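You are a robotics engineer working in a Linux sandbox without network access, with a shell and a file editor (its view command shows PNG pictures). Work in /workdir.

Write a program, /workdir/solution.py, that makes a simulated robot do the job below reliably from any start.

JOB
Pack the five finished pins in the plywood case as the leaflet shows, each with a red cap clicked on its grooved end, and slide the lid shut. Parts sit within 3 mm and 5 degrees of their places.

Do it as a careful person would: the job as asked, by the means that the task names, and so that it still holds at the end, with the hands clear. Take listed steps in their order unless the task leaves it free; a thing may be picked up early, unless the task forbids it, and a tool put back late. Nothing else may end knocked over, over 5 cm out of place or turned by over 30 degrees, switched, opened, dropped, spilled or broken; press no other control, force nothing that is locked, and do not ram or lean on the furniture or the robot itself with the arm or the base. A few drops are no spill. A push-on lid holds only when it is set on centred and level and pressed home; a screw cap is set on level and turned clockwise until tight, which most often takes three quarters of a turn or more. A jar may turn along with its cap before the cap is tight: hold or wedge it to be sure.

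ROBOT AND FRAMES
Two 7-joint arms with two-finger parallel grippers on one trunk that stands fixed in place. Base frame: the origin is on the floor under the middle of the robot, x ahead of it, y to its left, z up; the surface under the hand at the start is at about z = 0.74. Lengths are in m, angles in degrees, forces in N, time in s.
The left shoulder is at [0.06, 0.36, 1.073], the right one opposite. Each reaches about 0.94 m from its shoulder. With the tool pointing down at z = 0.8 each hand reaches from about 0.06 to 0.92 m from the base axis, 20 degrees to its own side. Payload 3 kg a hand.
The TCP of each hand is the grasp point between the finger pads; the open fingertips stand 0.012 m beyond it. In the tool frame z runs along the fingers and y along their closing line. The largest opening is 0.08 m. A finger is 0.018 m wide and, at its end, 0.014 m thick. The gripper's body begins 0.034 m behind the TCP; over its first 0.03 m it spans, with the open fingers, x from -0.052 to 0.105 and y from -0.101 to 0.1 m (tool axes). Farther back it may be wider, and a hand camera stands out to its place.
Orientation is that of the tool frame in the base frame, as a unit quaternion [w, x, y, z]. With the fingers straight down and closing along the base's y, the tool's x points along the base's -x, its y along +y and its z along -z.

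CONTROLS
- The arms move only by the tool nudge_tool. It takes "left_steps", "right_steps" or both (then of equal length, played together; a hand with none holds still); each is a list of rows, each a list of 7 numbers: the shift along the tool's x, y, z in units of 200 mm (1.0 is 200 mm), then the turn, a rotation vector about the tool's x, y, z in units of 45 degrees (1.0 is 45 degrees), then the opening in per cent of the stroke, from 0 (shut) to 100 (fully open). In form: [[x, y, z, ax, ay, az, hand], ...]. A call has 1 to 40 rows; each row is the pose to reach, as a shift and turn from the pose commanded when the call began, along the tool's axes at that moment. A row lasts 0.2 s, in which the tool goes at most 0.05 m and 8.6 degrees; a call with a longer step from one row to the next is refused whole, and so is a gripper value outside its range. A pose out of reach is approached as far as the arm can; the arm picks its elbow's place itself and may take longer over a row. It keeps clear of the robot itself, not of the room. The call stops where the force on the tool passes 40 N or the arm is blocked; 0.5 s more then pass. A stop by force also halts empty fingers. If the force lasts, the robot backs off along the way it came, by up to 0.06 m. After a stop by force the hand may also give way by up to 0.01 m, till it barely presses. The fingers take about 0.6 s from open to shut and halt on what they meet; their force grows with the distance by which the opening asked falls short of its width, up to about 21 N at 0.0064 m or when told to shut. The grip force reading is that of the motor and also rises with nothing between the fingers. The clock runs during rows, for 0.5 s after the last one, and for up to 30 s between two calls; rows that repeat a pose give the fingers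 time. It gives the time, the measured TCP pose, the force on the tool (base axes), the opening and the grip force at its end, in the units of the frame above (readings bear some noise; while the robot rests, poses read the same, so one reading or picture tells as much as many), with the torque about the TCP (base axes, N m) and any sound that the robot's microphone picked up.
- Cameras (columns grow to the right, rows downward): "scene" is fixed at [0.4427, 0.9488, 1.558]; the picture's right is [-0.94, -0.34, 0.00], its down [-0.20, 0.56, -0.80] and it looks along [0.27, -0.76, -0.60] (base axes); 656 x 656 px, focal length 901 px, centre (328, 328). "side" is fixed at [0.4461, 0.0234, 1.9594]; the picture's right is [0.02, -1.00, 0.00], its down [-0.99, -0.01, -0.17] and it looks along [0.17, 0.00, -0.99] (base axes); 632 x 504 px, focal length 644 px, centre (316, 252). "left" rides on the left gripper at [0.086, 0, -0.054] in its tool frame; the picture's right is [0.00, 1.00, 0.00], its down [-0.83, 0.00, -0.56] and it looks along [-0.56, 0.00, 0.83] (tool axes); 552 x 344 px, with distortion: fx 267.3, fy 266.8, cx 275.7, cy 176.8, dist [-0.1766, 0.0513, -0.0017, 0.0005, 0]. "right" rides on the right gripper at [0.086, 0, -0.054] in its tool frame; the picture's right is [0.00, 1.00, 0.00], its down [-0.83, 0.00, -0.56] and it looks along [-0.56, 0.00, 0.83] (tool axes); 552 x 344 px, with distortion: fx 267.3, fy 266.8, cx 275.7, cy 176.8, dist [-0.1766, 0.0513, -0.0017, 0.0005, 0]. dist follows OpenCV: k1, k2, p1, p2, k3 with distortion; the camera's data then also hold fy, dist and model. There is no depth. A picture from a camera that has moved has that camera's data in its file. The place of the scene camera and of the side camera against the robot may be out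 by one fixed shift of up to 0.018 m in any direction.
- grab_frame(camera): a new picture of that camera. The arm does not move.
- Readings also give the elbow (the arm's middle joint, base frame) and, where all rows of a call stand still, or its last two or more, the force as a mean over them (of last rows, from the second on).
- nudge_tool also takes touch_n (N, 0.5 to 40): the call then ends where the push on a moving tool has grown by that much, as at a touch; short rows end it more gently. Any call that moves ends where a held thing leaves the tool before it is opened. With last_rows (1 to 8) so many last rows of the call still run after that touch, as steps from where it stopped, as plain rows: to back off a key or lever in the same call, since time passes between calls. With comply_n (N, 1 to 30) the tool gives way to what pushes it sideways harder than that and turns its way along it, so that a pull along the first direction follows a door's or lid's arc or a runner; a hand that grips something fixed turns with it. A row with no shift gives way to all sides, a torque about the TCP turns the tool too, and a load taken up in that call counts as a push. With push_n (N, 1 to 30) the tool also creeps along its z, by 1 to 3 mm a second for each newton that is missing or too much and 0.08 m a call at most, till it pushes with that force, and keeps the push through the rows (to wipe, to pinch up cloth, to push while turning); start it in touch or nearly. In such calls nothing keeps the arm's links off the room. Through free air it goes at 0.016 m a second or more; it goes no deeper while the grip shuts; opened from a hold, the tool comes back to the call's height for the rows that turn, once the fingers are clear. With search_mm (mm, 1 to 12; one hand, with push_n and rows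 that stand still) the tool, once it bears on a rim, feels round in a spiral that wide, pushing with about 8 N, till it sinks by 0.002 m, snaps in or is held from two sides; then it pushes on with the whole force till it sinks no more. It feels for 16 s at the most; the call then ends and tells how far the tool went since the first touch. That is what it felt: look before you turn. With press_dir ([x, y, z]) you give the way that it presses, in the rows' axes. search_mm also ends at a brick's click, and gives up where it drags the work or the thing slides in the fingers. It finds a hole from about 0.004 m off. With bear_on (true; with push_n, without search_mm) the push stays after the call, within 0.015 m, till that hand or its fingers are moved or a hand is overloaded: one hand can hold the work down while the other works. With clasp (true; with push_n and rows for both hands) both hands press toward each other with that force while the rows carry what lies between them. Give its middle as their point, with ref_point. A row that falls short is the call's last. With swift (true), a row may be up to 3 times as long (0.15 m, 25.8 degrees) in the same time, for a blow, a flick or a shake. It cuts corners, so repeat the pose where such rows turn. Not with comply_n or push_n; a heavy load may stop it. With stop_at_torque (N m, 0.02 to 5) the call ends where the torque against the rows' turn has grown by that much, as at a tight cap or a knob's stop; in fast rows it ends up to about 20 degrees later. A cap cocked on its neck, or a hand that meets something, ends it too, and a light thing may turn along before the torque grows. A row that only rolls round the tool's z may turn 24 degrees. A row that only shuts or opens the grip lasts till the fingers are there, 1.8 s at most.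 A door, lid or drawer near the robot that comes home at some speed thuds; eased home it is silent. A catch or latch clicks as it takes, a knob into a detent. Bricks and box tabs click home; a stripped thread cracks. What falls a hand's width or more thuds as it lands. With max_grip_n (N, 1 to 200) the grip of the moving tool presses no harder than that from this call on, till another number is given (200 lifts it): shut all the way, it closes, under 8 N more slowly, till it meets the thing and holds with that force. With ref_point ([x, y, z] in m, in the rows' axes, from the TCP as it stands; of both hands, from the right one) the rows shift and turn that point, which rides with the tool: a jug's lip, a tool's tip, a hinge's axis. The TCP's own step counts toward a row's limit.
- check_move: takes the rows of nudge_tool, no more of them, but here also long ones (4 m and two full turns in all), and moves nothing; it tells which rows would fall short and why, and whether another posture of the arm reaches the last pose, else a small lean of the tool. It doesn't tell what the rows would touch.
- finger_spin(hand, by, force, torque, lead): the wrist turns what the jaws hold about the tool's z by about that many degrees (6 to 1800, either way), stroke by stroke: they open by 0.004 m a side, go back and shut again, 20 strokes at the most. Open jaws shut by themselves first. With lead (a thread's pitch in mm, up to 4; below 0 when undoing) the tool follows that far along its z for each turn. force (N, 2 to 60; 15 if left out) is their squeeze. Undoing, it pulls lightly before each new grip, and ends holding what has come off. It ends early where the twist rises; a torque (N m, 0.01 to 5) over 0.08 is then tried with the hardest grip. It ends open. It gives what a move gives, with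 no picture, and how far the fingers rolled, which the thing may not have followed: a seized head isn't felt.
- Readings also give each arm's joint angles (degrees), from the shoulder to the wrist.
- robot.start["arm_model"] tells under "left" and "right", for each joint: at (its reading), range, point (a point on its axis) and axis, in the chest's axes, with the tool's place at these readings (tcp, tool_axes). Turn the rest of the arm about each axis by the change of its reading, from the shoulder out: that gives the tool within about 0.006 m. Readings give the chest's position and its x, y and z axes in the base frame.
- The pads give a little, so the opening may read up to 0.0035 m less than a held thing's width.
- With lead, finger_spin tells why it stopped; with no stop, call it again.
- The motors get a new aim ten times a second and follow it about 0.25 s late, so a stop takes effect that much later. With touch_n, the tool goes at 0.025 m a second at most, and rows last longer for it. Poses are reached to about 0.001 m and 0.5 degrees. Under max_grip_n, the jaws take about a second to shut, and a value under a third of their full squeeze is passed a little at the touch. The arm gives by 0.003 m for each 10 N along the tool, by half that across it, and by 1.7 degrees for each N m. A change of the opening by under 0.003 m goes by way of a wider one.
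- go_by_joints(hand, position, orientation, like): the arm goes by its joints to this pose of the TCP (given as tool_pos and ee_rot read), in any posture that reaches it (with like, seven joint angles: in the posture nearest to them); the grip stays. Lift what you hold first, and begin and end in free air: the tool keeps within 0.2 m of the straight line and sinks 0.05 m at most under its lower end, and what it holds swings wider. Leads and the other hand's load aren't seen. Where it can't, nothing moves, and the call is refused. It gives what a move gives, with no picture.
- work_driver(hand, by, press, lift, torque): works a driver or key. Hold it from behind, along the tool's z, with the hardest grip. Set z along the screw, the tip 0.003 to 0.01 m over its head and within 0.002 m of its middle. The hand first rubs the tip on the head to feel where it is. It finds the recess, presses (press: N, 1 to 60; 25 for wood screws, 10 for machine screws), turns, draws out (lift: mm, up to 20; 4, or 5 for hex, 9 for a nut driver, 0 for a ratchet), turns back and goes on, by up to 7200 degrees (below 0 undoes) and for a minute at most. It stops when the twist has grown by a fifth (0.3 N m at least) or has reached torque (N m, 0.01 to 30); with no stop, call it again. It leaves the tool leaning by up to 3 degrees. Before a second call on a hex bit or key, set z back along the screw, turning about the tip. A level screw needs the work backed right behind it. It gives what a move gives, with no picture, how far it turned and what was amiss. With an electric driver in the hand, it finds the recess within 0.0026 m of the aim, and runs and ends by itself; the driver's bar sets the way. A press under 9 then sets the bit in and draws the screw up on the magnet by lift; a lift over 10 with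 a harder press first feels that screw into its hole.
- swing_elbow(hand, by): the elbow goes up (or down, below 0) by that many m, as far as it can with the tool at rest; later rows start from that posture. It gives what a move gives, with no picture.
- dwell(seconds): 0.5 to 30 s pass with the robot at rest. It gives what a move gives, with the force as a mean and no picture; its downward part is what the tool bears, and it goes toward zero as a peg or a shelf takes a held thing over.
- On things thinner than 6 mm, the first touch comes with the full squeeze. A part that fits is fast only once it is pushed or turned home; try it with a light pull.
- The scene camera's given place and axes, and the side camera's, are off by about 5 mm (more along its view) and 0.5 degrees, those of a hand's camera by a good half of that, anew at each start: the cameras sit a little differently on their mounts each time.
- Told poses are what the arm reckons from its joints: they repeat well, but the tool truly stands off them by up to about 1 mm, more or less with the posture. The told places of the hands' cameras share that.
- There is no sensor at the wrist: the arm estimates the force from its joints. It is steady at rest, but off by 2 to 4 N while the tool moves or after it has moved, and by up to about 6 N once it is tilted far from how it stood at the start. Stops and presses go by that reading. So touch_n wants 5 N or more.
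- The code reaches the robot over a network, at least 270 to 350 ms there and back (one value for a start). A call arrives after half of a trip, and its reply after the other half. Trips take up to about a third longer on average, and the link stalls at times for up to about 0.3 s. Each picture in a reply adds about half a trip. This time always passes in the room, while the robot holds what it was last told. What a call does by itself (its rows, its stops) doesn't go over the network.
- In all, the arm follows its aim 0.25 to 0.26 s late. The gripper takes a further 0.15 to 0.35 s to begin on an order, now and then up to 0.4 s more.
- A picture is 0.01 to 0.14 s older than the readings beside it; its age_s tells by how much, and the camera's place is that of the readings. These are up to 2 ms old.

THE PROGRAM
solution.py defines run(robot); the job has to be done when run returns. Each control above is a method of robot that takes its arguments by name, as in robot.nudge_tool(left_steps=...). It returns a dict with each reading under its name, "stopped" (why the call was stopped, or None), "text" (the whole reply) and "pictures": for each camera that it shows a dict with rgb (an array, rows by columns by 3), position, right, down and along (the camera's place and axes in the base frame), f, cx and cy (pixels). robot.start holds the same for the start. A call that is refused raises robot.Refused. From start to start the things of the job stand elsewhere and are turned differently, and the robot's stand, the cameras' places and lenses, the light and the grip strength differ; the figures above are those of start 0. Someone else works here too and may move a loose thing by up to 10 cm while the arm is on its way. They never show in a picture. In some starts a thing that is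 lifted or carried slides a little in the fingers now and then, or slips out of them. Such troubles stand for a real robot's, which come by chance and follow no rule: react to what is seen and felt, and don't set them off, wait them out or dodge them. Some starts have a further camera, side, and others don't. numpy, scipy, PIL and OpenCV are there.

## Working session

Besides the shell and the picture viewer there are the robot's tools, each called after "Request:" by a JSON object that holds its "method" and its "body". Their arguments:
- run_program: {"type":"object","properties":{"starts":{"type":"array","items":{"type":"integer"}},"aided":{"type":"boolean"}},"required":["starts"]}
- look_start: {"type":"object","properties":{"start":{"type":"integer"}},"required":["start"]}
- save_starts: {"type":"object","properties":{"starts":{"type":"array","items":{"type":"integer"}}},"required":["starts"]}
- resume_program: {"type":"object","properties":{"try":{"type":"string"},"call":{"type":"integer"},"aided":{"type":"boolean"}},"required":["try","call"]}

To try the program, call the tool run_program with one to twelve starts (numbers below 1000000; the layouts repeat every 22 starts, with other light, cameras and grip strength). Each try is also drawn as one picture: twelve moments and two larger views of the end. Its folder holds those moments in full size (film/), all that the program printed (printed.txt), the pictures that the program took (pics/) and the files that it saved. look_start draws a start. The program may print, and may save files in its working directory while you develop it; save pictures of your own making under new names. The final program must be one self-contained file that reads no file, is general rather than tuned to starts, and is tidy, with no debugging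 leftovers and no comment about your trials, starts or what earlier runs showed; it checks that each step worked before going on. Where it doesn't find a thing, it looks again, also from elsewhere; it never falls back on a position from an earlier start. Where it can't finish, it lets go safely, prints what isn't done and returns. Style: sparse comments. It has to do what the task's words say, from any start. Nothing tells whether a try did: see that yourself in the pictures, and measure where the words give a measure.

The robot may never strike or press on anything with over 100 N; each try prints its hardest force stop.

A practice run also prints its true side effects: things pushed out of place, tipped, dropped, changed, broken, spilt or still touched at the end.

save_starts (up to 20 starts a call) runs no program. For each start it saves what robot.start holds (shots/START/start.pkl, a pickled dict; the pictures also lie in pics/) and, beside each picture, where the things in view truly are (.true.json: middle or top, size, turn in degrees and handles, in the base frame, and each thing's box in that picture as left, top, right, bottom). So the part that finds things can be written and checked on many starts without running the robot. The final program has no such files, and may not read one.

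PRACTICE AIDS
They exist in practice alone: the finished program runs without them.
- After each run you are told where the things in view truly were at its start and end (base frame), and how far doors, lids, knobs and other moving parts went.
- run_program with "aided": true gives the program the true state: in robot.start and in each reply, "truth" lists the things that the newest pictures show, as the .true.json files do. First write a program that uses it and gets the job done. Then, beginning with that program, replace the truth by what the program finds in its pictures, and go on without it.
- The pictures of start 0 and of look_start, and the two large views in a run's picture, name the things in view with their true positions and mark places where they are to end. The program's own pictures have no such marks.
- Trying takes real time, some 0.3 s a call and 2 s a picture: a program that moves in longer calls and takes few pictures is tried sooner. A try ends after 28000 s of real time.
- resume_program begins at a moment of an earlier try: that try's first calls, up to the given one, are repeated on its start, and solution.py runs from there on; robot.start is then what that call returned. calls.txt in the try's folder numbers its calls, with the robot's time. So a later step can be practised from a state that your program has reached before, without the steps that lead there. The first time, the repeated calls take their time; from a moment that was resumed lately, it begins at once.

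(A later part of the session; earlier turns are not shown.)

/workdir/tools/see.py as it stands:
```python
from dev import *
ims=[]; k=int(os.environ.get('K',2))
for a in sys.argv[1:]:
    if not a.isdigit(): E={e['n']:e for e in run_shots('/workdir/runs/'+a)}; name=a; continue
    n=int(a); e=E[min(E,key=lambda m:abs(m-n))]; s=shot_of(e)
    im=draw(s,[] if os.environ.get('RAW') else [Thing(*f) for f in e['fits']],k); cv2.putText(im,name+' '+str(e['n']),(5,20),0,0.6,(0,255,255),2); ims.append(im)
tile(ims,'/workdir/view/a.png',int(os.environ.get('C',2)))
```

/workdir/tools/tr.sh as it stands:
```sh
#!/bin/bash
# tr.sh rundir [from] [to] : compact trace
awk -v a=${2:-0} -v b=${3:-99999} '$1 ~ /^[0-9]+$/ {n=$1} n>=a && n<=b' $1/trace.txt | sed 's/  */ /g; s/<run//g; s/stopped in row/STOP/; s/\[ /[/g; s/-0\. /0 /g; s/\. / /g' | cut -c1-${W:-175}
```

View /workdir/view/a.png

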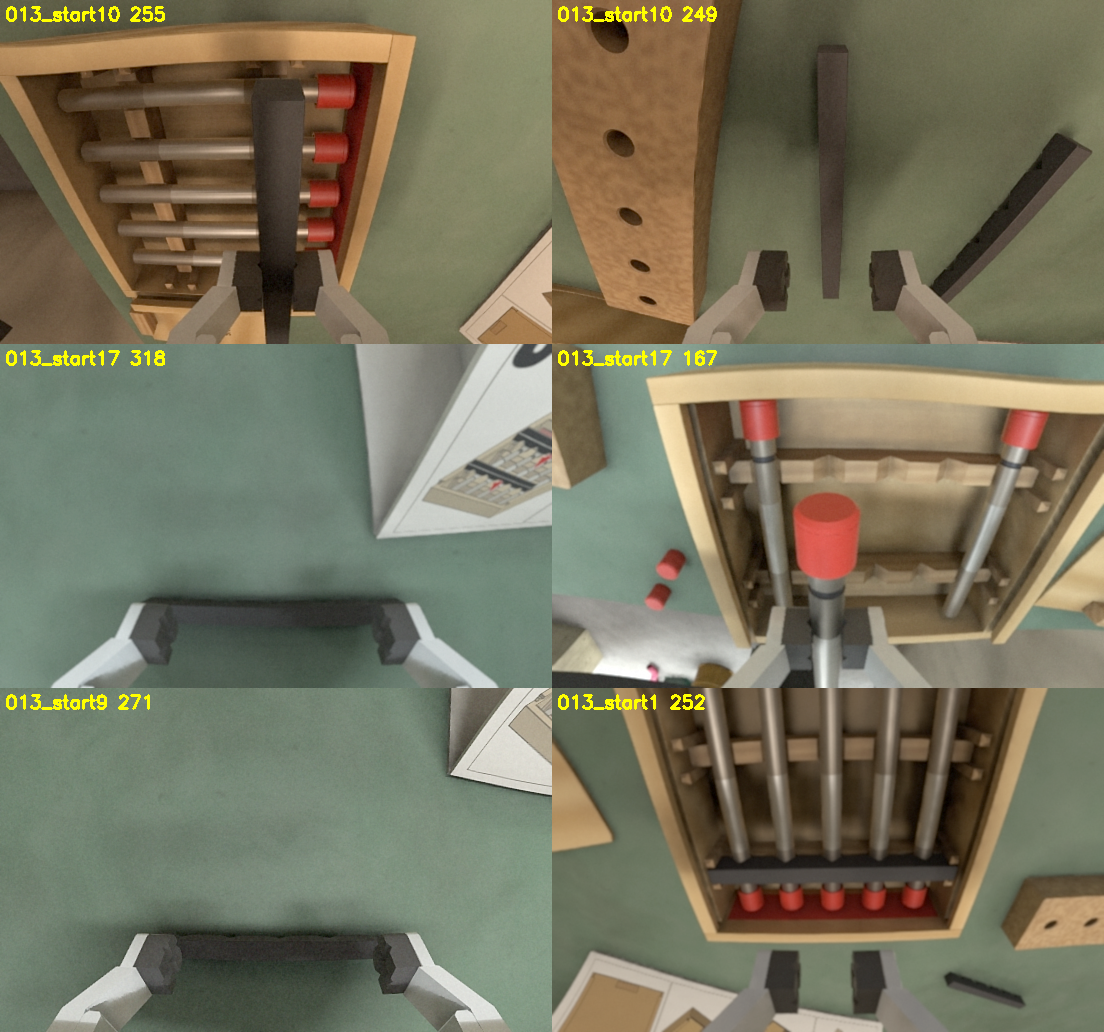

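```bash
cd /workdir && K=2 C=2 ./py tools/see.py 013_start10 255 265 013_start1 243 013_start9 260; for s in 1 9 10 17; do echo $s; tools/tr.sh runs/013_start$s | grep -E 'check_load' | grep -v ' cap \[' | sed 's/fit check_load<[a-z_]* //; s/\[[^]]*\] d/d/' | head -11; done
```

```text
1
 beech comb d [-0.1 0.2 0.1 0.4 0 0.1] 0.77 ERR [0 0.2 0.7] tilt 1 yaw -0.1
 beech comb d [-0.2 0.3 1.3 0.5 0 0 ] 0.81 ERR [-0.2 0.9 0.6] tilt 2 yaw 0.5
 capped pin d [-1.4 -0.2 -1.3 -0.1 1.3 0 ] 0.92 ERR [1.6 -0.8 -1.1] tilt 90
 capped pin d [0.6 -0.2 -0.4 -0.1 0 0 ] 0.77 ERR [0.9 -0.5 0.1] tilt 90
 capped pin d [0.2 0 -1.2 0 0.4 0 ] 0.78 ERR [1.1 -0.3 0.5] tilt 90
 capped pin d [0.1 0 -1 0 0.5 0 ] 0.80 ERR [1.3 -0.7 0.7] tilt 90
 capped pin d [0.5 0 -0.6 0 0.3 0 ] 0.81 ERR [1.2 -1 0.9] tilt 90
 black comb d [0.1 -0.6 0.2 0.8 0 -0.1] 0.72 ERR [1.5 -0.8 -0.2] tilt 2 yaw -0.2
9
 beech comb d [-0.5 -1 0.6 0.3 0 -0.2] 0.72 ERR [-0.7 0.3 0.2] tilt 0 yaw -0.5
 beech comb d [-0.4 -0.6 0.5 0.1 0 -0.2] 0.76 ERR [-0.9 0.7 0.3] tilt 2 yaw -0.1
 capped pin d [-0.1 0.2 1.3 0.2 -0.7 0 ] 0.86 ERR [-1.3 0 1.7] tilt 91
 capped pin d [-1.2 0.4 1.3 0.2 0 0 ] 0.86 ERR [-1.1 0.1 1.3] tilt 90
 capped pin d [-1.9 0.3 1.3 0.2 0.1 0 ] 0.87 ERR [-1.6 0.5 0.9] tilt 90
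 capped pin d [-1.9 0.4 1.2 0.2 0.2 0 ] 0.91 ERR [-0.6 -0.1 0.8] tilt 90
 capped pin d [-1.6 0.4 1 0.2 0 0 ] 0.91 ERR [-0.8 0 1.1] tilt 90
 black comb d [-0.1 1.8 0.3 0.2 0 0.2] 0.79 ERR [-1.3 -0.4 0.3] tilt 2 yaw 0.3
10
 beech comb d [0.1 0.3 0.2 0.2 0 0.2] 0.73 ERR [0.4 0.8 -0.1] tilt 1 yaw -0.3
 beech comb d [0.2 -0.9 0.4 0 0 0 ] 0.85 ERR [0.6 0.2 1.3] tilt 0 yaw -0.1
 capped pin d [-0.4 0 0.8 0 0.9 0 ] 0.52 ERR [1.4 1.2 3.4] tilt 90
 capped pin d [3.1 0.2 -0.1 -0.1 -1.3 0 ] 0.47 ERR [0.5 3.8 3.4] tilt 90
 capped pin d [4.9 0.5 0.3 -0.2 -2.4 0 ] 0.81 ERR [0.2 1.6 3.9] tilt 90
 capped pin d [5.1 0.5 0.3 -0.2 -2.4 0 ] 0.78 ERR [1.2 2.3 4 ] tilt 90
 capped pin d [-1.7 0.2 0.7 -0.1 2 0 ] 0.53 ERR [1.3 2.5 3.2] tilt 90
 black comb d [0 2.6 0.1 -0.8 0 0 ] 0.22 ERR [-0.9 5.2 0.1] tilt 1 yaw 0.4
 black comb d [0 3.3 -0.1 0.3 0 0 ] 0.21 ERR [-0.9 5.1 0.1] tilt 0 yaw 0.3
 black comb d [0.1 2.8 -0.1 0.1 0 0 ] 0.23 ERR [-0.2 4.8 0.3] tilt 0 yaw 0.1
 black comb d [0 3.8 0.1 -0.6 0 0 ] 0.22 ERR [-0.8 5.5 0.5] tilt 0 yaw 0.2
17
 beech comb d [-0.3 -0.6 0.6 0.2 0 -0.1] 0.70 ERR [-0.1 0.2 0.5] tilt 0 yaw 0.0
 beech comb d [-0.3 -1 0.8 0 0 -0.1] 0.82 ERR [0.4 -0.3 0.6] tilt 0 yaw 0.2
 capped pin d [-0.9 -0.3 0.4 0 0.1 0 ] 0.94 ERR [-0.3 -0.2 1.1] tilt 90
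 capped pin d [0.1 -0.2 0.3 0.1 -0.2 0 ] 0.74 ERR [-0.9 -0.3 1.4] tilt 90
 capped pin d [-2 -0.1 -4.2 0 1.5 0 ] 0.55 ERR [13.4 1.1 1.5] tilt 90
 capped pin d [5.1 0 -6.4 0.1 -4.4 0 ] 0.63 ERR [7 -0.1 -0.2] tilt 96
 capped pin d [5.6 0.1 -3.6 0 -3.7 0 ] 0.72 ERR [3 0.3 -2.9] tilt 101
 capped pin d [5.8 -0.1 -2.9 0 -4.6 0 ] 0.67 ERR [-0.3 -0.5 -4.1] tilt 99
 capped pin d [-3.2 -0.3 0.8 0 1.1 0 ] 0.81 ERR [-0.5 -0.4 1.6] tilt 89
 capped pin d [-0.8 -0.1 1.3 0.1 0.5 0 ] 0.83 ERR [0 -0.3 1 ] tilt 90
 black comb d [-0.3 1.4 0.2 0.4 0 0.2] 0.72 ERR [-0.8 0 -0.3] tilt 0 yaw 0.4
```

View /workdir/view/a.png

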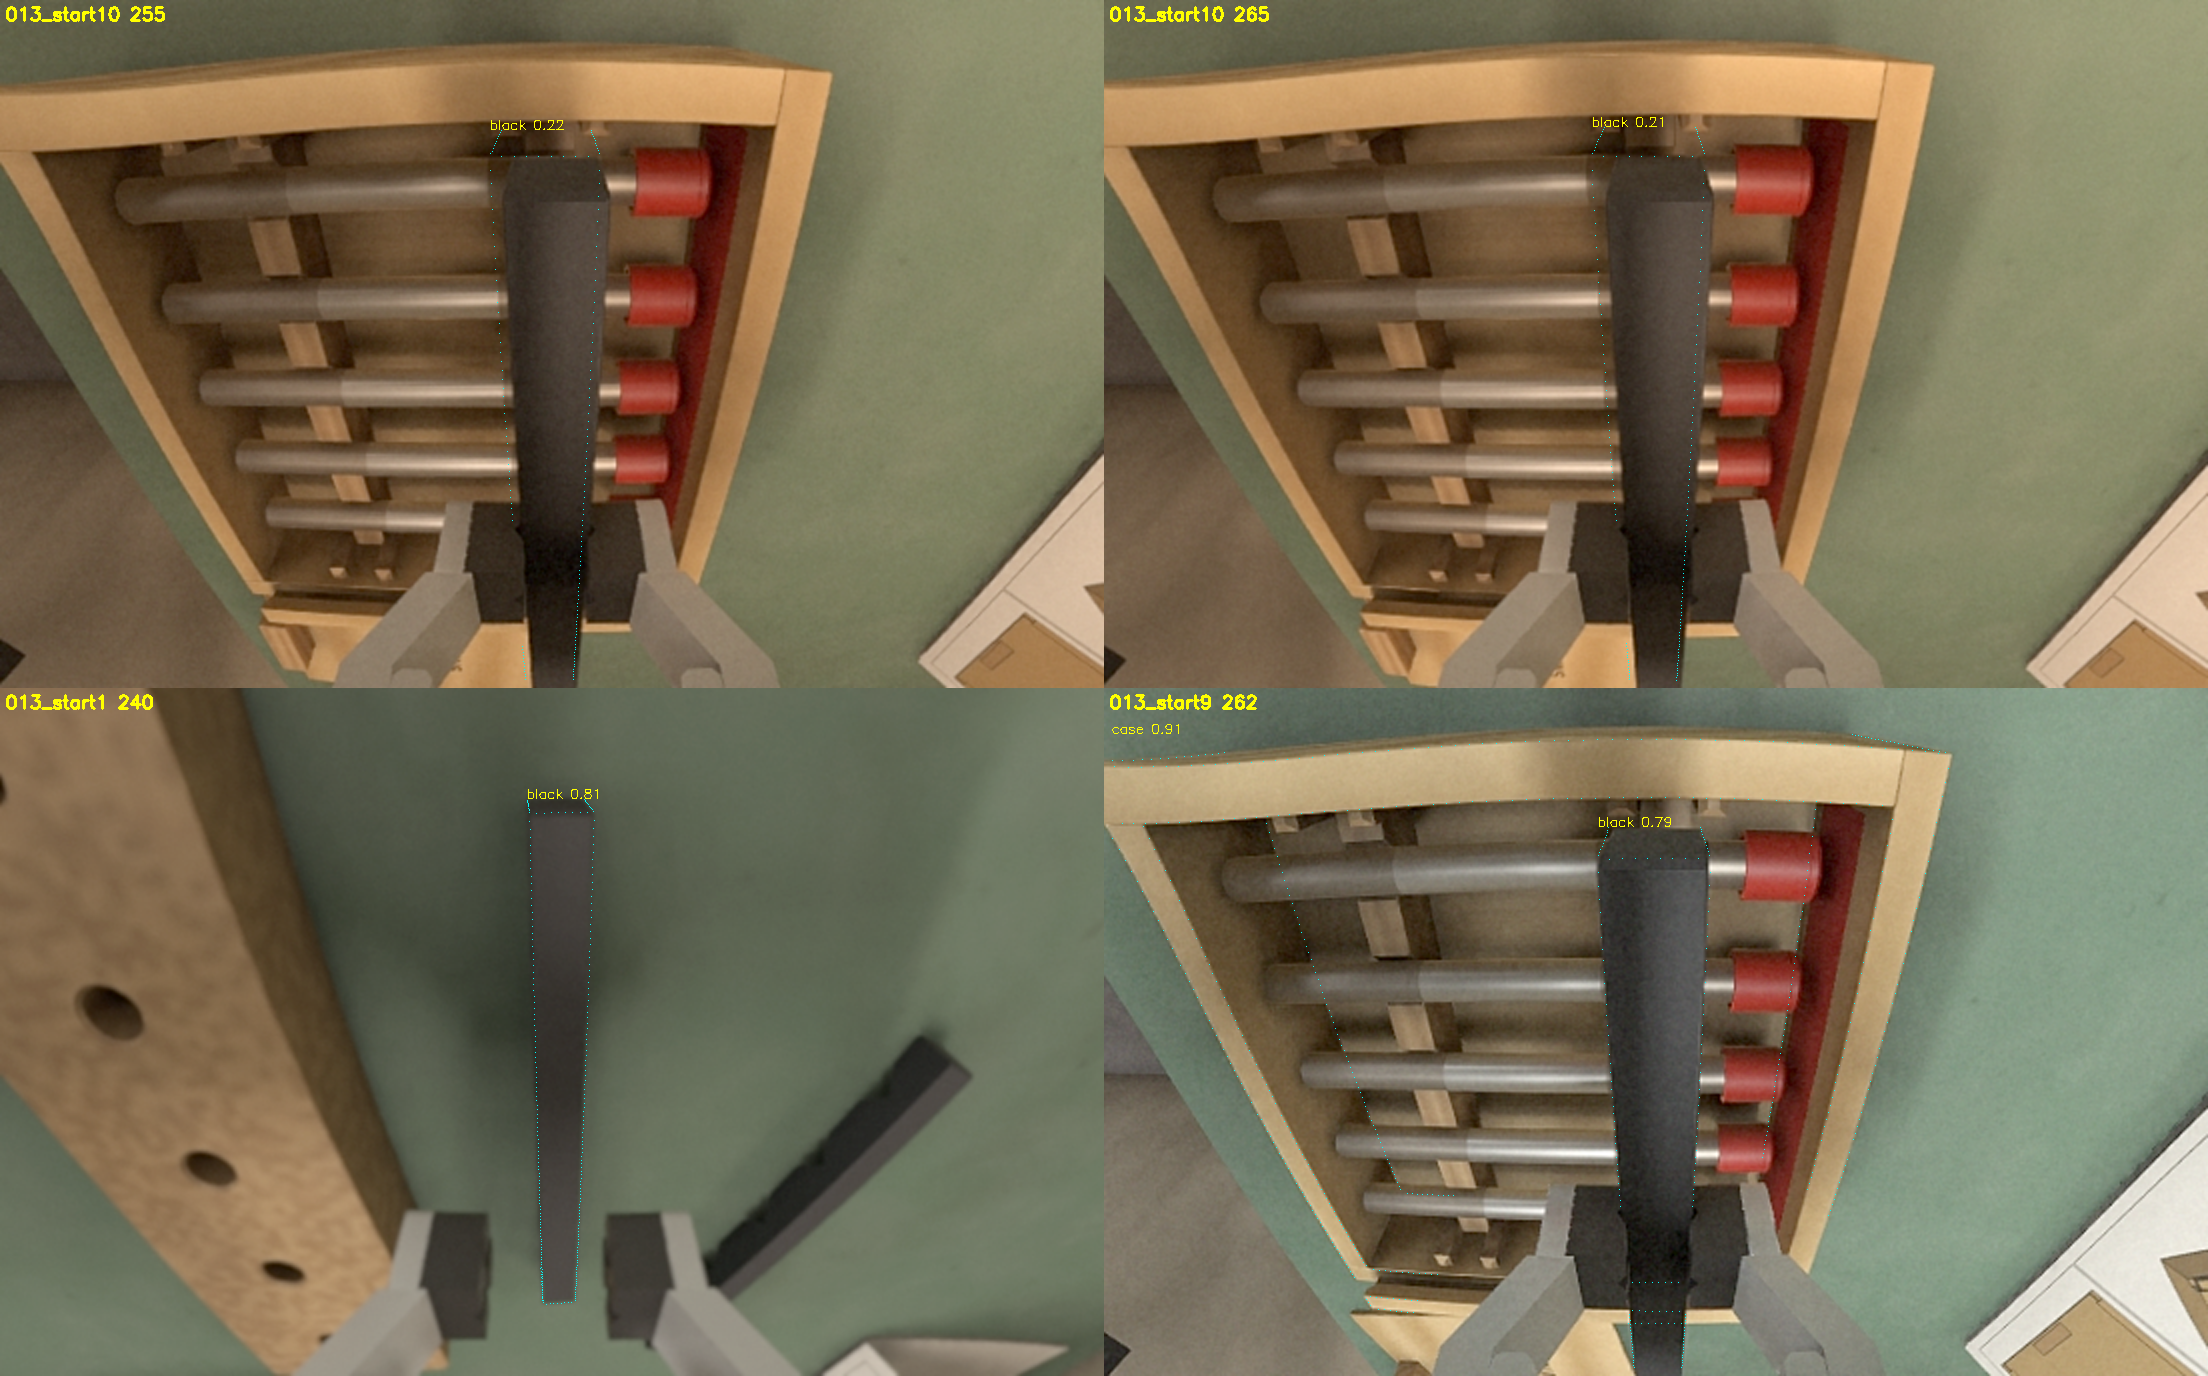

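```bash
cd /workdir && ls && wc -l src/*
```

```text
__pycache__
dev
pics
py
runs
shots
solution.py
src
start0
tools
view
  108 src/a_geometry.py
  127 src/b_shapes.py
  183 src/c_vision.py
   86 src/d_search.py
  166 src/e_arm.py
   60 src/f_bench.py
  151 src/g_plans.py
  341 src/h_job.py
 1222 total
```

```bash
cd /workdir && cat src/a_geometry.py src/b_shapes.py src/c_vision.py
```

```text
"""Pack five capped pins into the plywood case as the leaflet shows and slide the lid shut.

Lengths are in mm and angles in degrees. Poses are 4 x 4 matrices in the base frame. A part's
own frame has its origin in the middle of its foot, x away from the robot, y left and z up.
"""
from collections import namedtuple
from dataclasses import dataclass
from itertools import product

import cv2
import numpy as np
from scipy.spatial import ConvexHull
from scipy.spatial.transform import Rotation

TABLE = 740.0
DOWN = np.diag([-1.0, 1.0, -1.0, 1.0])


# ---------------------------------------------------------------- geometry

def shift(x=0.0, y=0.0, z=0.0):
    pose = np.eye(4)
    pose[:3, 3] = x, y, z
    return pose


def twist(step):
    pose = shift(*step[:3])
    pose[:3, :3] = Rotation.from_rotvec(np.radians(step[3:])).as_matrix()
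    return pose


def untwist(pose):
    return np.r_[pose[:3, 3], np.degrees(Rotation.from_matrix(pose[:3, :3]).as_rotvec())]


def turn(x=0.0, y=0.0, z=0.0):
    return twist(np.array([0, 0, 0, x, y, z], float))


def inv(pose):
    return np.linalg.inv(pose)


def apply(pose, points):
    return np.asarray(points, float) @ pose[:3, :3].T + pose[:3, 3]


def on_table(x, y, yaw=0.0):
    return shift(x, y, TABLE) @ turn(z=yaw)


def at(position, pose):
    """The pose's orientation at another position."""
    moved = pose.copy()
    moved[:3, 3] = position
    return moved


def raised(pose, height):
    return shift(z=height) @ pose


def pitched(azimuth, pitch):
    """The tool, camera on top, swung up from pointing down toward the azimuth."""
    return turn(z=azimuth) @ turn(y=-pitch) @ turn(z=180) @ DOWN


def heading(pose):
    return float(np.degrees(np.arctan2(pose[1, 0], pose[0, 0])))


def apart(a, b):
    return float(np.linalg.norm(a[:2, 3] - b[:2, 3]))


def blend(a, b, part):
    step = untwist(inv(a) @ b)
    return a @ twist(step * part)


def slid(a, b, part):
    """That part of the way from a to b, along a straight line."""
    return at(a[:3, 3] + part * (b - a)[:3, 3], blend(a, b, part))


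def unit(vectors):
    return vectors / (np.linalg.norm(vectors, axis=-1, keepdims=True) + 1e-12)


def grid(*axes):
    return np.stack(np.meshgrid(*axes, indexing='ij'), -1).astype(float)


def corners(x, y, z):
    return np.array(list(product(x, y, z)), float)


def pierced(points, eye, planes):
    """Which points a convex solid hides from the eye."""
    depth = points @ planes[:, :3].T + planes[:, 3] + 0.1
    rate = (eye - points) @ planes[:, :3].T
    cross = -depth / np.where(np.abs(rate) < 1e-9, 1e-9, rate)
    enter = np.where(rate < 0, cross, 0).max(1).clip(0)
    leave = np.where(rate >= 0, cross, 1).min(1).clip(None, 1)
    return leave > enter


# ---------------------------------------------------------------- the parts

class Shape:
    """Straight edges, turned outlines (radius, height) about z, and the convex solids behind them."""

    def __init__(self, size, solids, lines=(), turned=(), spacing=2.0):
        self.size, self.turned = np.array(size, float), turned
        self.planes = [np.unique(ConvexHull(s).equations.round(6), axis=0) for s in solids]
        self.spacing, self.cloud = spacing, np.unique(np.concatenate([self.skin(s) for s in solids]), axis=0)
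        self.edges = [self.along(a, b) for line in lines for a, b in zip(line, line[1:])]

    def along(self, a, b):
        a, b = np.array(a, float), np.array(b, float)
        count = max(1, int(np.linalg.norm(b - a) / self.spacing))
        points = a + (np.arange(1, count + 1) / (count + 1))[:, None] * (b - a)
        return points, np.tile(unit(b - a), (count, 1))

    def rims(self, profile, eye):
        angle = np.radians(np.arange(0, 360, 9))
        out = np.stack([np.cos(angle), np.sin(angle), 0 * angle], 1)
        bearing, distance = np.arctan2(eye[1], eye[0]), np.hypot(eye[0], eye[1])
        for (r0, z0), (r1, z1), (r2, z2) in zip(profile, profile[1:], profile[2:]):
            ring = r1 * out + [0, 0, z1]
            below = ((eye - ring) * ((z1 - z0) * out + [0, 0, r0 - r1])).sum(1) > 0
            above = ((eye - ring) * ((z2 - z1) * out + [0, 0, r1 - r2])).sum(1) > 0
            yield ring[below != above], np.cross([0, 0, 1], out)[below != above]
            if r1 == r2 < distance:
                for side in bearing + np.array([-1, 1]) * np.arccos(r1 / distance):
                    x, y = r1 * np.cos(side), r1 * np.sin(side)
                    yield self.along((x, y, z1), (x, y, z2))

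    def hides(self, points, eye):
        return np.any([pierced(points, eye, planes) for planes in self.planes], axis=0)

    def outline(self, eye):
        """Points on the edges that the eye sees, their directions and the edge each is on."""
        edges = self.edges + [rim for profile in self.turned for rim in self.rims(profile, eye)]
        points, directions = (np.concatenate(part) for part in zip(*edges))
        edge = np.concatenate([np.full(len(e[0]), k) for k, e in enumerate(edges)])
        seen = ~self.hides(points, eye)
        return points[seen], directions[seen], edge[seen]

    @staticmethod
    def skin(solid):
        """Points on a solid's top, or all the way down a tall one."""
        low, high = np.min(solid, 0), np.max(solid, 0)
        spans = [np.linspace(a, b, int((b - a) / 10.5) + 2) for a, b in zip(low, high)]
        return grid(*spans[:2], spans[2] if high[2] > 100 else high[2:]).reshape(-1, 3)


def loop(x, y, z):
    return [(x[0], y[0], z), (x[1], y[0], z), (x[1], y[1], z), (x[0], y[1], z), (x[0], y[0], z)]


def posts(x, y, z):
    return [[(a, b, z[0]), (a, b, z[1])] for a in x for b in y]


def drum(radius, z):
    return [(radius * np.cos(a), radius * np.sin(a), h) for a in np.arange(12) * np.pi / 6 for h in z]


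FLOOR, LEDGE, RIM = 6.0, 46.2, 58.0
INNER_X, INNER_Y, SLOT_X, PITCH = 79.25, 85.25, 38.0, 32.0
PIN_LEVEL, PIN_FOOT, PIN_LENGTH, CAPPED_LENGTH, HOLE_PITCH = 26.5, 8.0, 150.0, 153.0, 45.0
HANDLE_X, PLATE, HANDLE_TOP = -71.5, 4.0, 24.0


def case_shape():
    x, y = INNER_X, INNER_Y
    solids = [corners((-88, 88), (-95, 95), (0, FLOOR)), corners((-88, -x), (-95, 95), (0, LEDGE)),
              corners((x, 88), (-95, 95), (0, RIM))]
    lines = [loop((-x, x), (-y, y), FLOOR)]
    for s in (-1, 1):
        solids += [corners((-88, 88), (s * y, s * 95), (0, LEDGE)), corners((-76, 88), (s * y, s * 95), (52.2, RIM)),
                   corners((-76, 88), (s * 90.5, s * 95), (0, RIM))]
        solids += [corners((c - 12.4, c + 12.4), (s * 78.7, s * y), (0, 44)) for c in (-SLOT_X, SLOT_X)]
        lines += [[(x, 0, RIM), (x, s * y, RIM), (-76, s * y, RIM), (-76, s * 95, RIM), (88, s * 95, RIM), (88, 0, RIM)],
                  [(-x, 0, LEDGE), (-x, s * y, LEDGE), (x, s * y, LEDGE)],
                  [(-88, 0, LEDGE), (-88, s * 95, LEDGE), (-88, s * 95, 0)], [(88, s * 95, 0), (88, s * 95, RIM)]]
    return Shape((176, 190, RIM), solids, lines, spacing=2.5)


def beech_shape():
    top = [(-84.5, 20.0)]
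    for notch in PITCH * np.arange(-2, 3):
        top += [(notch - 8, 20.0), (notch, 12.0), (notch + 8, 20.0)]
    top.append((84.5, 20.0))
    solids = [[(x, y, z) for x in (-6, 6) for y, h in pair for z in (0, h)] for pair in zip(top, top[1:])]
    lines = [[(x, y, z) for y, z in top] for x in (-6, 6)] + posts((-6, 6), (-84.5, 84.5), (0, 20))
    lines += [[(-6, y, z), (6, y, z)] for y, z in top]
    return Shape((12, 169, 20), solids + [corners((-6, 6), (-84.5, 84.5), (0, 12))], lines, spacing=1.5)


def block_shape(x, y, z, spacing):
    x, y = (-x / 2, x / 2), (-y / 2, y / 2)
    return Shape((2 * x[1], 2 * y[1], z), [corners(x, y, (0, z))], [loop(x, y, z)] + posts(x, y, (0, z)), spacing=spacing)


def lid_shape():
    x, y = (HANDLE_X - 8, HANDLE_X + 8), (-27.5, 27.5)
    plate = [(-83.5, -89.5), (77.5, -89.5), (83.5, -86.5), (83.5, 86.5), (77.5, 89.5), (-83.5, 89.5), (-83.5, -89.5)]
    solids = [[(*p, z) for p in plate for z in (0, PLATE)], corners(x, y, (0, HANDLE_TOP))]
    lines = [[(*p, PLATE) for p in plate], loop(x, y, HANDLE_TOP)] + posts(x, y, (PLATE, HANDLE_TOP))
    return Shape((167, 179, PLATE), solids, lines)


def cap_profile(z):
    return [(0, z), (8.5, z), (8.5, z + 16.5), (7.0, z + 18), (0, z + 18)]


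PIN_PROFILE = [(0, 0), (5, 0), (6, 1), (6, PIN_LENGTH - 1), (5, PIN_LENGTH), (0, PIN_LENGTH)]
SHAPES = {
    'case': case_shape(),
    'beech comb': beech_shape(),
    'black comb': block_shape(12, 169, 17, 1.5),
    'block': block_shape(70, 230, 32, 2.5),
    'lid': lid_shape(),
    'cap': Shape((17, 17, 18), [drum(7.0, (0.5, 17.5))], turned=[cap_profile(0)], spacing=1.0),
    'pin': Shape((12, 12, PIN_LENGTH), [drum(5.0, (1, 149))], turned=[PIN_PROFILE]),
    'capped pin': Shape((17, 17, CAPPED_LENGTH), [drum(5.0, (1, 149)), drum(8.3, (135.2, 151))],
                        turned=[PIN_PROFILE, cap_profile(CAPPED_LENGTH - 18)], spacing=1.5),
}
FINGER_CORNERS = np.r_[corners((-11, 11), (-0.5, 17), (-7, 14)), corners((-13, 13), (8, 29), (-45, -18))]
FINGER = Shape((0, 0, 0), [FINGER_CORNERS])


# ---------------------------------------------------------------- vision

@dataclass(eq=False)
class Thing:
    kind: str
    pose: np.ndarray
    score: float = 0.0

    def cloud(self):
        return apply(self.pose, SHAPES[self.kind].cloud)


class Shot:
    """A hand camera's picture, with the place it was taken from."""

    def __init__(self, picture, tool, opening, mount):
        self.lens, self.tool = picture, tool
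        self.fingers = [tool @ turn(z=side) @ shift(y=opening / 2) for side in (0, 180)]
        self.told = self.told_pose(picture)
        self.pose = self.told @ mount
        rgb = np.asarray(picture['rgb'], np.float32)
        self.linear = cv2.GaussianBlur((rgb / 255) ** 2.2, (0, 0), 0.5)
        self.log = np.log(cv2.GaussianBlur(rgb, (0, 0), 0.8) + 12)
        du, dv = (cv2.Sobel(self.log, cv2.CV_32F, k, 1 - k, scale=1 / 8) for k in (1, 0))
        self.tensor = np.stack([(du * du).sum(2), (du * dv).sum(2), (dv * dv).sum(2)], -1)

    @staticmethod
    def told_pose(picture):
        pose = shift(*1000 * np.array(picture['position']))
        axes = np.array([picture['right'], picture['down'], picture['along']]).T
        pose[:3, :3] = Rotation.from_matrix(axes).as_matrix()
        return pose

    def pixels(self, local):
        lens = self.lens
        k1, k2, p1, p2, k3 = lens.get('dist', (0,) * 5)
        depth = np.maximum(local[..., 2], 1.0)
        x, y = np.clip(local[..., 0] / depth, -3, 3), np.clip(local[..., 1] / depth, -3, 3)
        r = x * x + y * y
        gain = 1 + r * (k1 + r * (k2 + r * k3))
        u = x * gain + 2 * p1 * x * y + p2 * (r + 2 * x * x)
        v = y * gain + 2 * p2 * x * y + p1 * (r + 2 * y * y)
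        return np.stack([lens['f'] * u + lens['cx'], lens.get('fy', lens['f']) * v + lens['cy']], -1)

    def project(self, points):
        return self.pixels(apply(inv(self.pose), points))

    def sees(self, points, others=()):
        """Which points are in the picture and not behind the fingers or the other things."""
        pixel = self.project(points)
        seen = np.all((pixel > 3) & (pixel < np.array(self.log.shape[1::-1]) - 4), axis=-1)
        for shape, pose in [(FINGER, f) for f in self.fingers] + [(SHAPES[t.kind], t.pose) for t in others]:
            seen &= ~shape.hides(apply(inv(pose), points), apply(inv(pose), self.pose[:3, 3]))
        return seen

    def outline(self, shape, pose, others):
        """Visible edge points: place on the shape, pixel, normal, edge number, pixels per camera mm."""
        points, directions, edge = shape.outline(apply(inv(pose), self.pose[:3, 3]))
        seen = self.sees(apply(pose, points), others)
        to_camera = inv(self.pose) @ pose
        local = apply(to_camera, points[seen])
        pixel = self.pixels(local)
        slope = np.stack([(self.pixels(local + 0.01 * e) - pixel) / 0.01 for e in np.eye(3)], -1)
        tangent = unit(np.einsum('nij,nj->ni', slope, directions[seen] @ to_camera[:3, :3].T))
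        return points[seen], pixel, tangent[:, ::-1] * [-1, 1], edge[seen], slope

    def crispness(self, pixel, normal):
        """From 0 to 1: how plainly an edge with that normal passes through each pixel."""
        uu, uv, vv = np.moveaxis(sample(self.tensor, pixel), -1, 0)
        across = uu * normal[:, 0] ** 2 + 2 * uv * normal[:, 0] * normal[:, 1] + vv * normal[:, 1] ** 2
        lead = np.sqrt(across.clip(0)) - np.sqrt((uu + vv - across).clip(0))
        return np.tanh(lead.clip(0) / 0.07)

    def nearest_edges(self, pixel, normal, reach):
        """How far along each normal the picture has an edge, and how much to trust it."""
        steps = np.arange(-reach - 1, reach + 1.01, 0.5)
        line = pixel[:, None] + steps[:, None] * normal[:, None]
        side = 1.2 * normal[:, None, ::-1] * [-1, 1]
        values = sum(sample(self.linear, line + k * side, cv2.INTER_CUBIC) for k in (-1, 0, 1)) / 3
        change = np.linalg.norm(values[:, 2:] - values[:, :-2], axis=2)
        contrast = change / (np.linalg.norm(values[:, 1:-1], axis=2) + 0.02)
        peak = (change[:, 1:-1] >= change[:, :-2]) & (change[:, 1:-1] > change[:, 2:])
        merit = peak * np.tanh(contrast[:, 1:-1] / 0.3) * np.exp(-(steps[2:-2] / reach) ** 2)
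        rows, best = np.arange(len(pixel)), merit.argmax(1) + 1
        a, b, c = (change[rows, best + k] for k in (-1, 0, 1))
        offset = steps[best + 1] + 0.25 * ((a - c) / np.minimum(a - 2 * b + c, -1e-9)).clip(-1, 1)
        return offset, (merit.max(1) > 0) * ((contrast[rows, best] - 0.03) / 0.15).clip(0, 1)


def sample(image, pixel, mode=cv2.INTER_LINEAR, outside=0.0):
    pixel = np.asarray(pixel, np.float32)
    if not pixel.size:
        return np.zeros(pixel.shape[:-1] + image.shape[2:], np.float32)
    sheet = pixel if pixel.ndim == 3 else pixel[None]
    return cv2.remap(image, sheet, None, mode, borderValue=outside).reshape(pixel.shape[:-1] + image.shape[2:])


def motion(points, slope, to_camera):
    """Pixels per mm and per degree of the shape's six motions, for each point."""
    linear = slope @ to_camera[:3, :3]
    return np.concatenate([linear, np.radians(np.cross(points[:, None], linear))], 2)


def support(shot, shape, pose, others=()):
    _, pixel, normal, _, _ = shot.outline(shape, pose, others)
    return float(shot.crispness(pixel, normal).mean()) if len(pixel) >= 12 else 0.0


def align(shot, shape, pose, spans, pivot=(0, 0, 0), others=()):
    """The best pose on a lattice that spans so far along each of the shape's motions."""
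    points, pixel, normal, _, slope = shot.outline(shape, pose, others)
    if len(points) < 12:
        return pose
    pick = np.linspace(0, len(points) - 1, min(len(points), 160)).astype(int)
    rate = motion(points[pick] - pivot, slope[pick], inv(shot.pose) @ pose)
    speed = np.percentile(np.linalg.norm(rate, axis=1), 85, axis=0)
    halves = np.array(spans) * speed / 1.5
    while np.prod(2 * np.ceil(halves) + 1) > 12000:
        halves *= 0.9
    steps = grid(*[np.linspace(-s, s, 2 * int(n) + 1) for s, n in zip(spans, np.ceil(halves))]).reshape(-1, 6)
    merit = shot.crispness(pixel[pick] + np.einsum('nij,kj->kni', rate, steps), normal[pick]).mean(1)
    merit -= 0.02 * ((steps / (np.array(spans) + 1e-9)) ** 2).sum(1)
    return pose @ shift(*pivot) @ twist(steps[merit.argmax()]) @ inv(shift(*pivot))


def edge_equations(shot, shape, pose, reach, pivot, others):
    """Rates for the shape's and the camera's motions, the offsets to explain, and their weights."""
    points, pixel, normal, edge, slope = shot.outline(shape, pose, others)
    offset, trust = shot.nearest_edges(pixel, normal, reach)
    if reach < 3.5:
        gap = pixel[:, None] - pixel
        crowded = (np.abs(gap).max(2) < 3) & (edge[:, None] != edge) & (np.abs(normal @ normal.T) > 0.8)
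        trust = trust * np.where(crowded.any(1), 0.1, 1)
    to_camera = inv(shot.pose) @ pose
    own = motion(points - pivot, slope, to_camera)
    camera = -motion(apply(to_camera, points), slope, np.eye(4))
    return np.einsum('ni,nij->nj', normal, np.concatenate([own, camera], 2)), offset, trust


def robust_step(rates, offset, trust, give, strayed, scale):
    step, stiffness = np.zeros(len(give)), 1 / (np.array(give) + 1e-4) ** 2
    for _ in range(8):
        weight = 0.5 * trust / (1 + ((offset - rates @ step) / scale) ** 2) ** 2
        step = np.linalg.solve(rates.T @ (rates * weight[:, None]) + np.diag(stiffness),
                               rates.T @ (weight * offset) - stiffness * strayed)
        scale = max(0.8 * scale, 0.4)
    return step


def fit(shot, kind, guess, give, spans=None, pivot=(0, 0, 0), others=()):
    """Lay a part's edges on the picture's. give: how far each of its motions may be off the guess."""
    shape, about = SHAPES[kind], shift(*pivot)
    pose = guess if spans is None else align(shot, shape, guess, spans, pivot, others)
    for reach in (4, 3, 2, 2):
        rates, offset, trust = edge_equations(shot, shape, pose, reach, pivot, others)
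        strayed = untwist(inv(guess @ about) @ pose @ about)
        pose = pose @ about @ twist(robust_step(rates[:, :6], offset, trust, give, strayed, reach / 2)) @ inv(about)
    return Thing(kind, pose, support(shot, shape, pose, others))


def calibrate(shots, pose, others=()):
    """The camera's error on its mount, from several pictures of the case at rest."""
    shape, count, mount, level = SHAPES['case'], len(shots), np.eye(4), pose
    poses = [fit(s, 'case', pose, (20, 20, 10, 0.5, 0.5, 10), (12, 12, 9, 0, 0, 0), others=others).pose for s in shots]
    give = np.r_[50, 50, 0.3, 0, 0, 20, 3, 3, 6, 0.4, 0.4, 0.4, np.tile([0.25, 0.25, 0.25, 0.03, 0.03, 0.03], count)]
    for reach in (4, 3, 3, 2, 2):
        blocks = []
        for k, shot in enumerate(shots):
            rates, offset, trust = edge_equations(shot, shape, poses[k], reach, (0, 0, 0), others)
            offset = offset + rates[:, :6] @ untwist(inv(pose) @ poses[k])
            blocks.append((np.c_[rates, np.kron(np.eye(count)[k], rates[:, :6])], offset, trust))
        rates, offset, trust = (np.concatenate(part) for part in zip(*blocks))
        start = np.r_[np.zeros(12), np.concatenate([untwist(inv(pose) @ p) for p in poses])]
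        strayed = np.r_[untwist(inv(level) @ pose), untwist(mount), np.zeros(6 * count)]
        step = start + robust_step(rates, offset - rates @ start, trust, give, strayed + start, reach / 2)
        pose, mount = pose @ twist(step[:6]), mount @ twist(step[6:12])
        poses = [pose @ twist(own) for own in step[12:].reshape(count, 6)]
        for shot in shots:
            shot.pose = shot.told @ mount
    scatter = max(apart(pose, p) for p in poses)
    return mount, Thing('case', pose, min(support(s, shape, pose, others) for s in shots)), scatter
```

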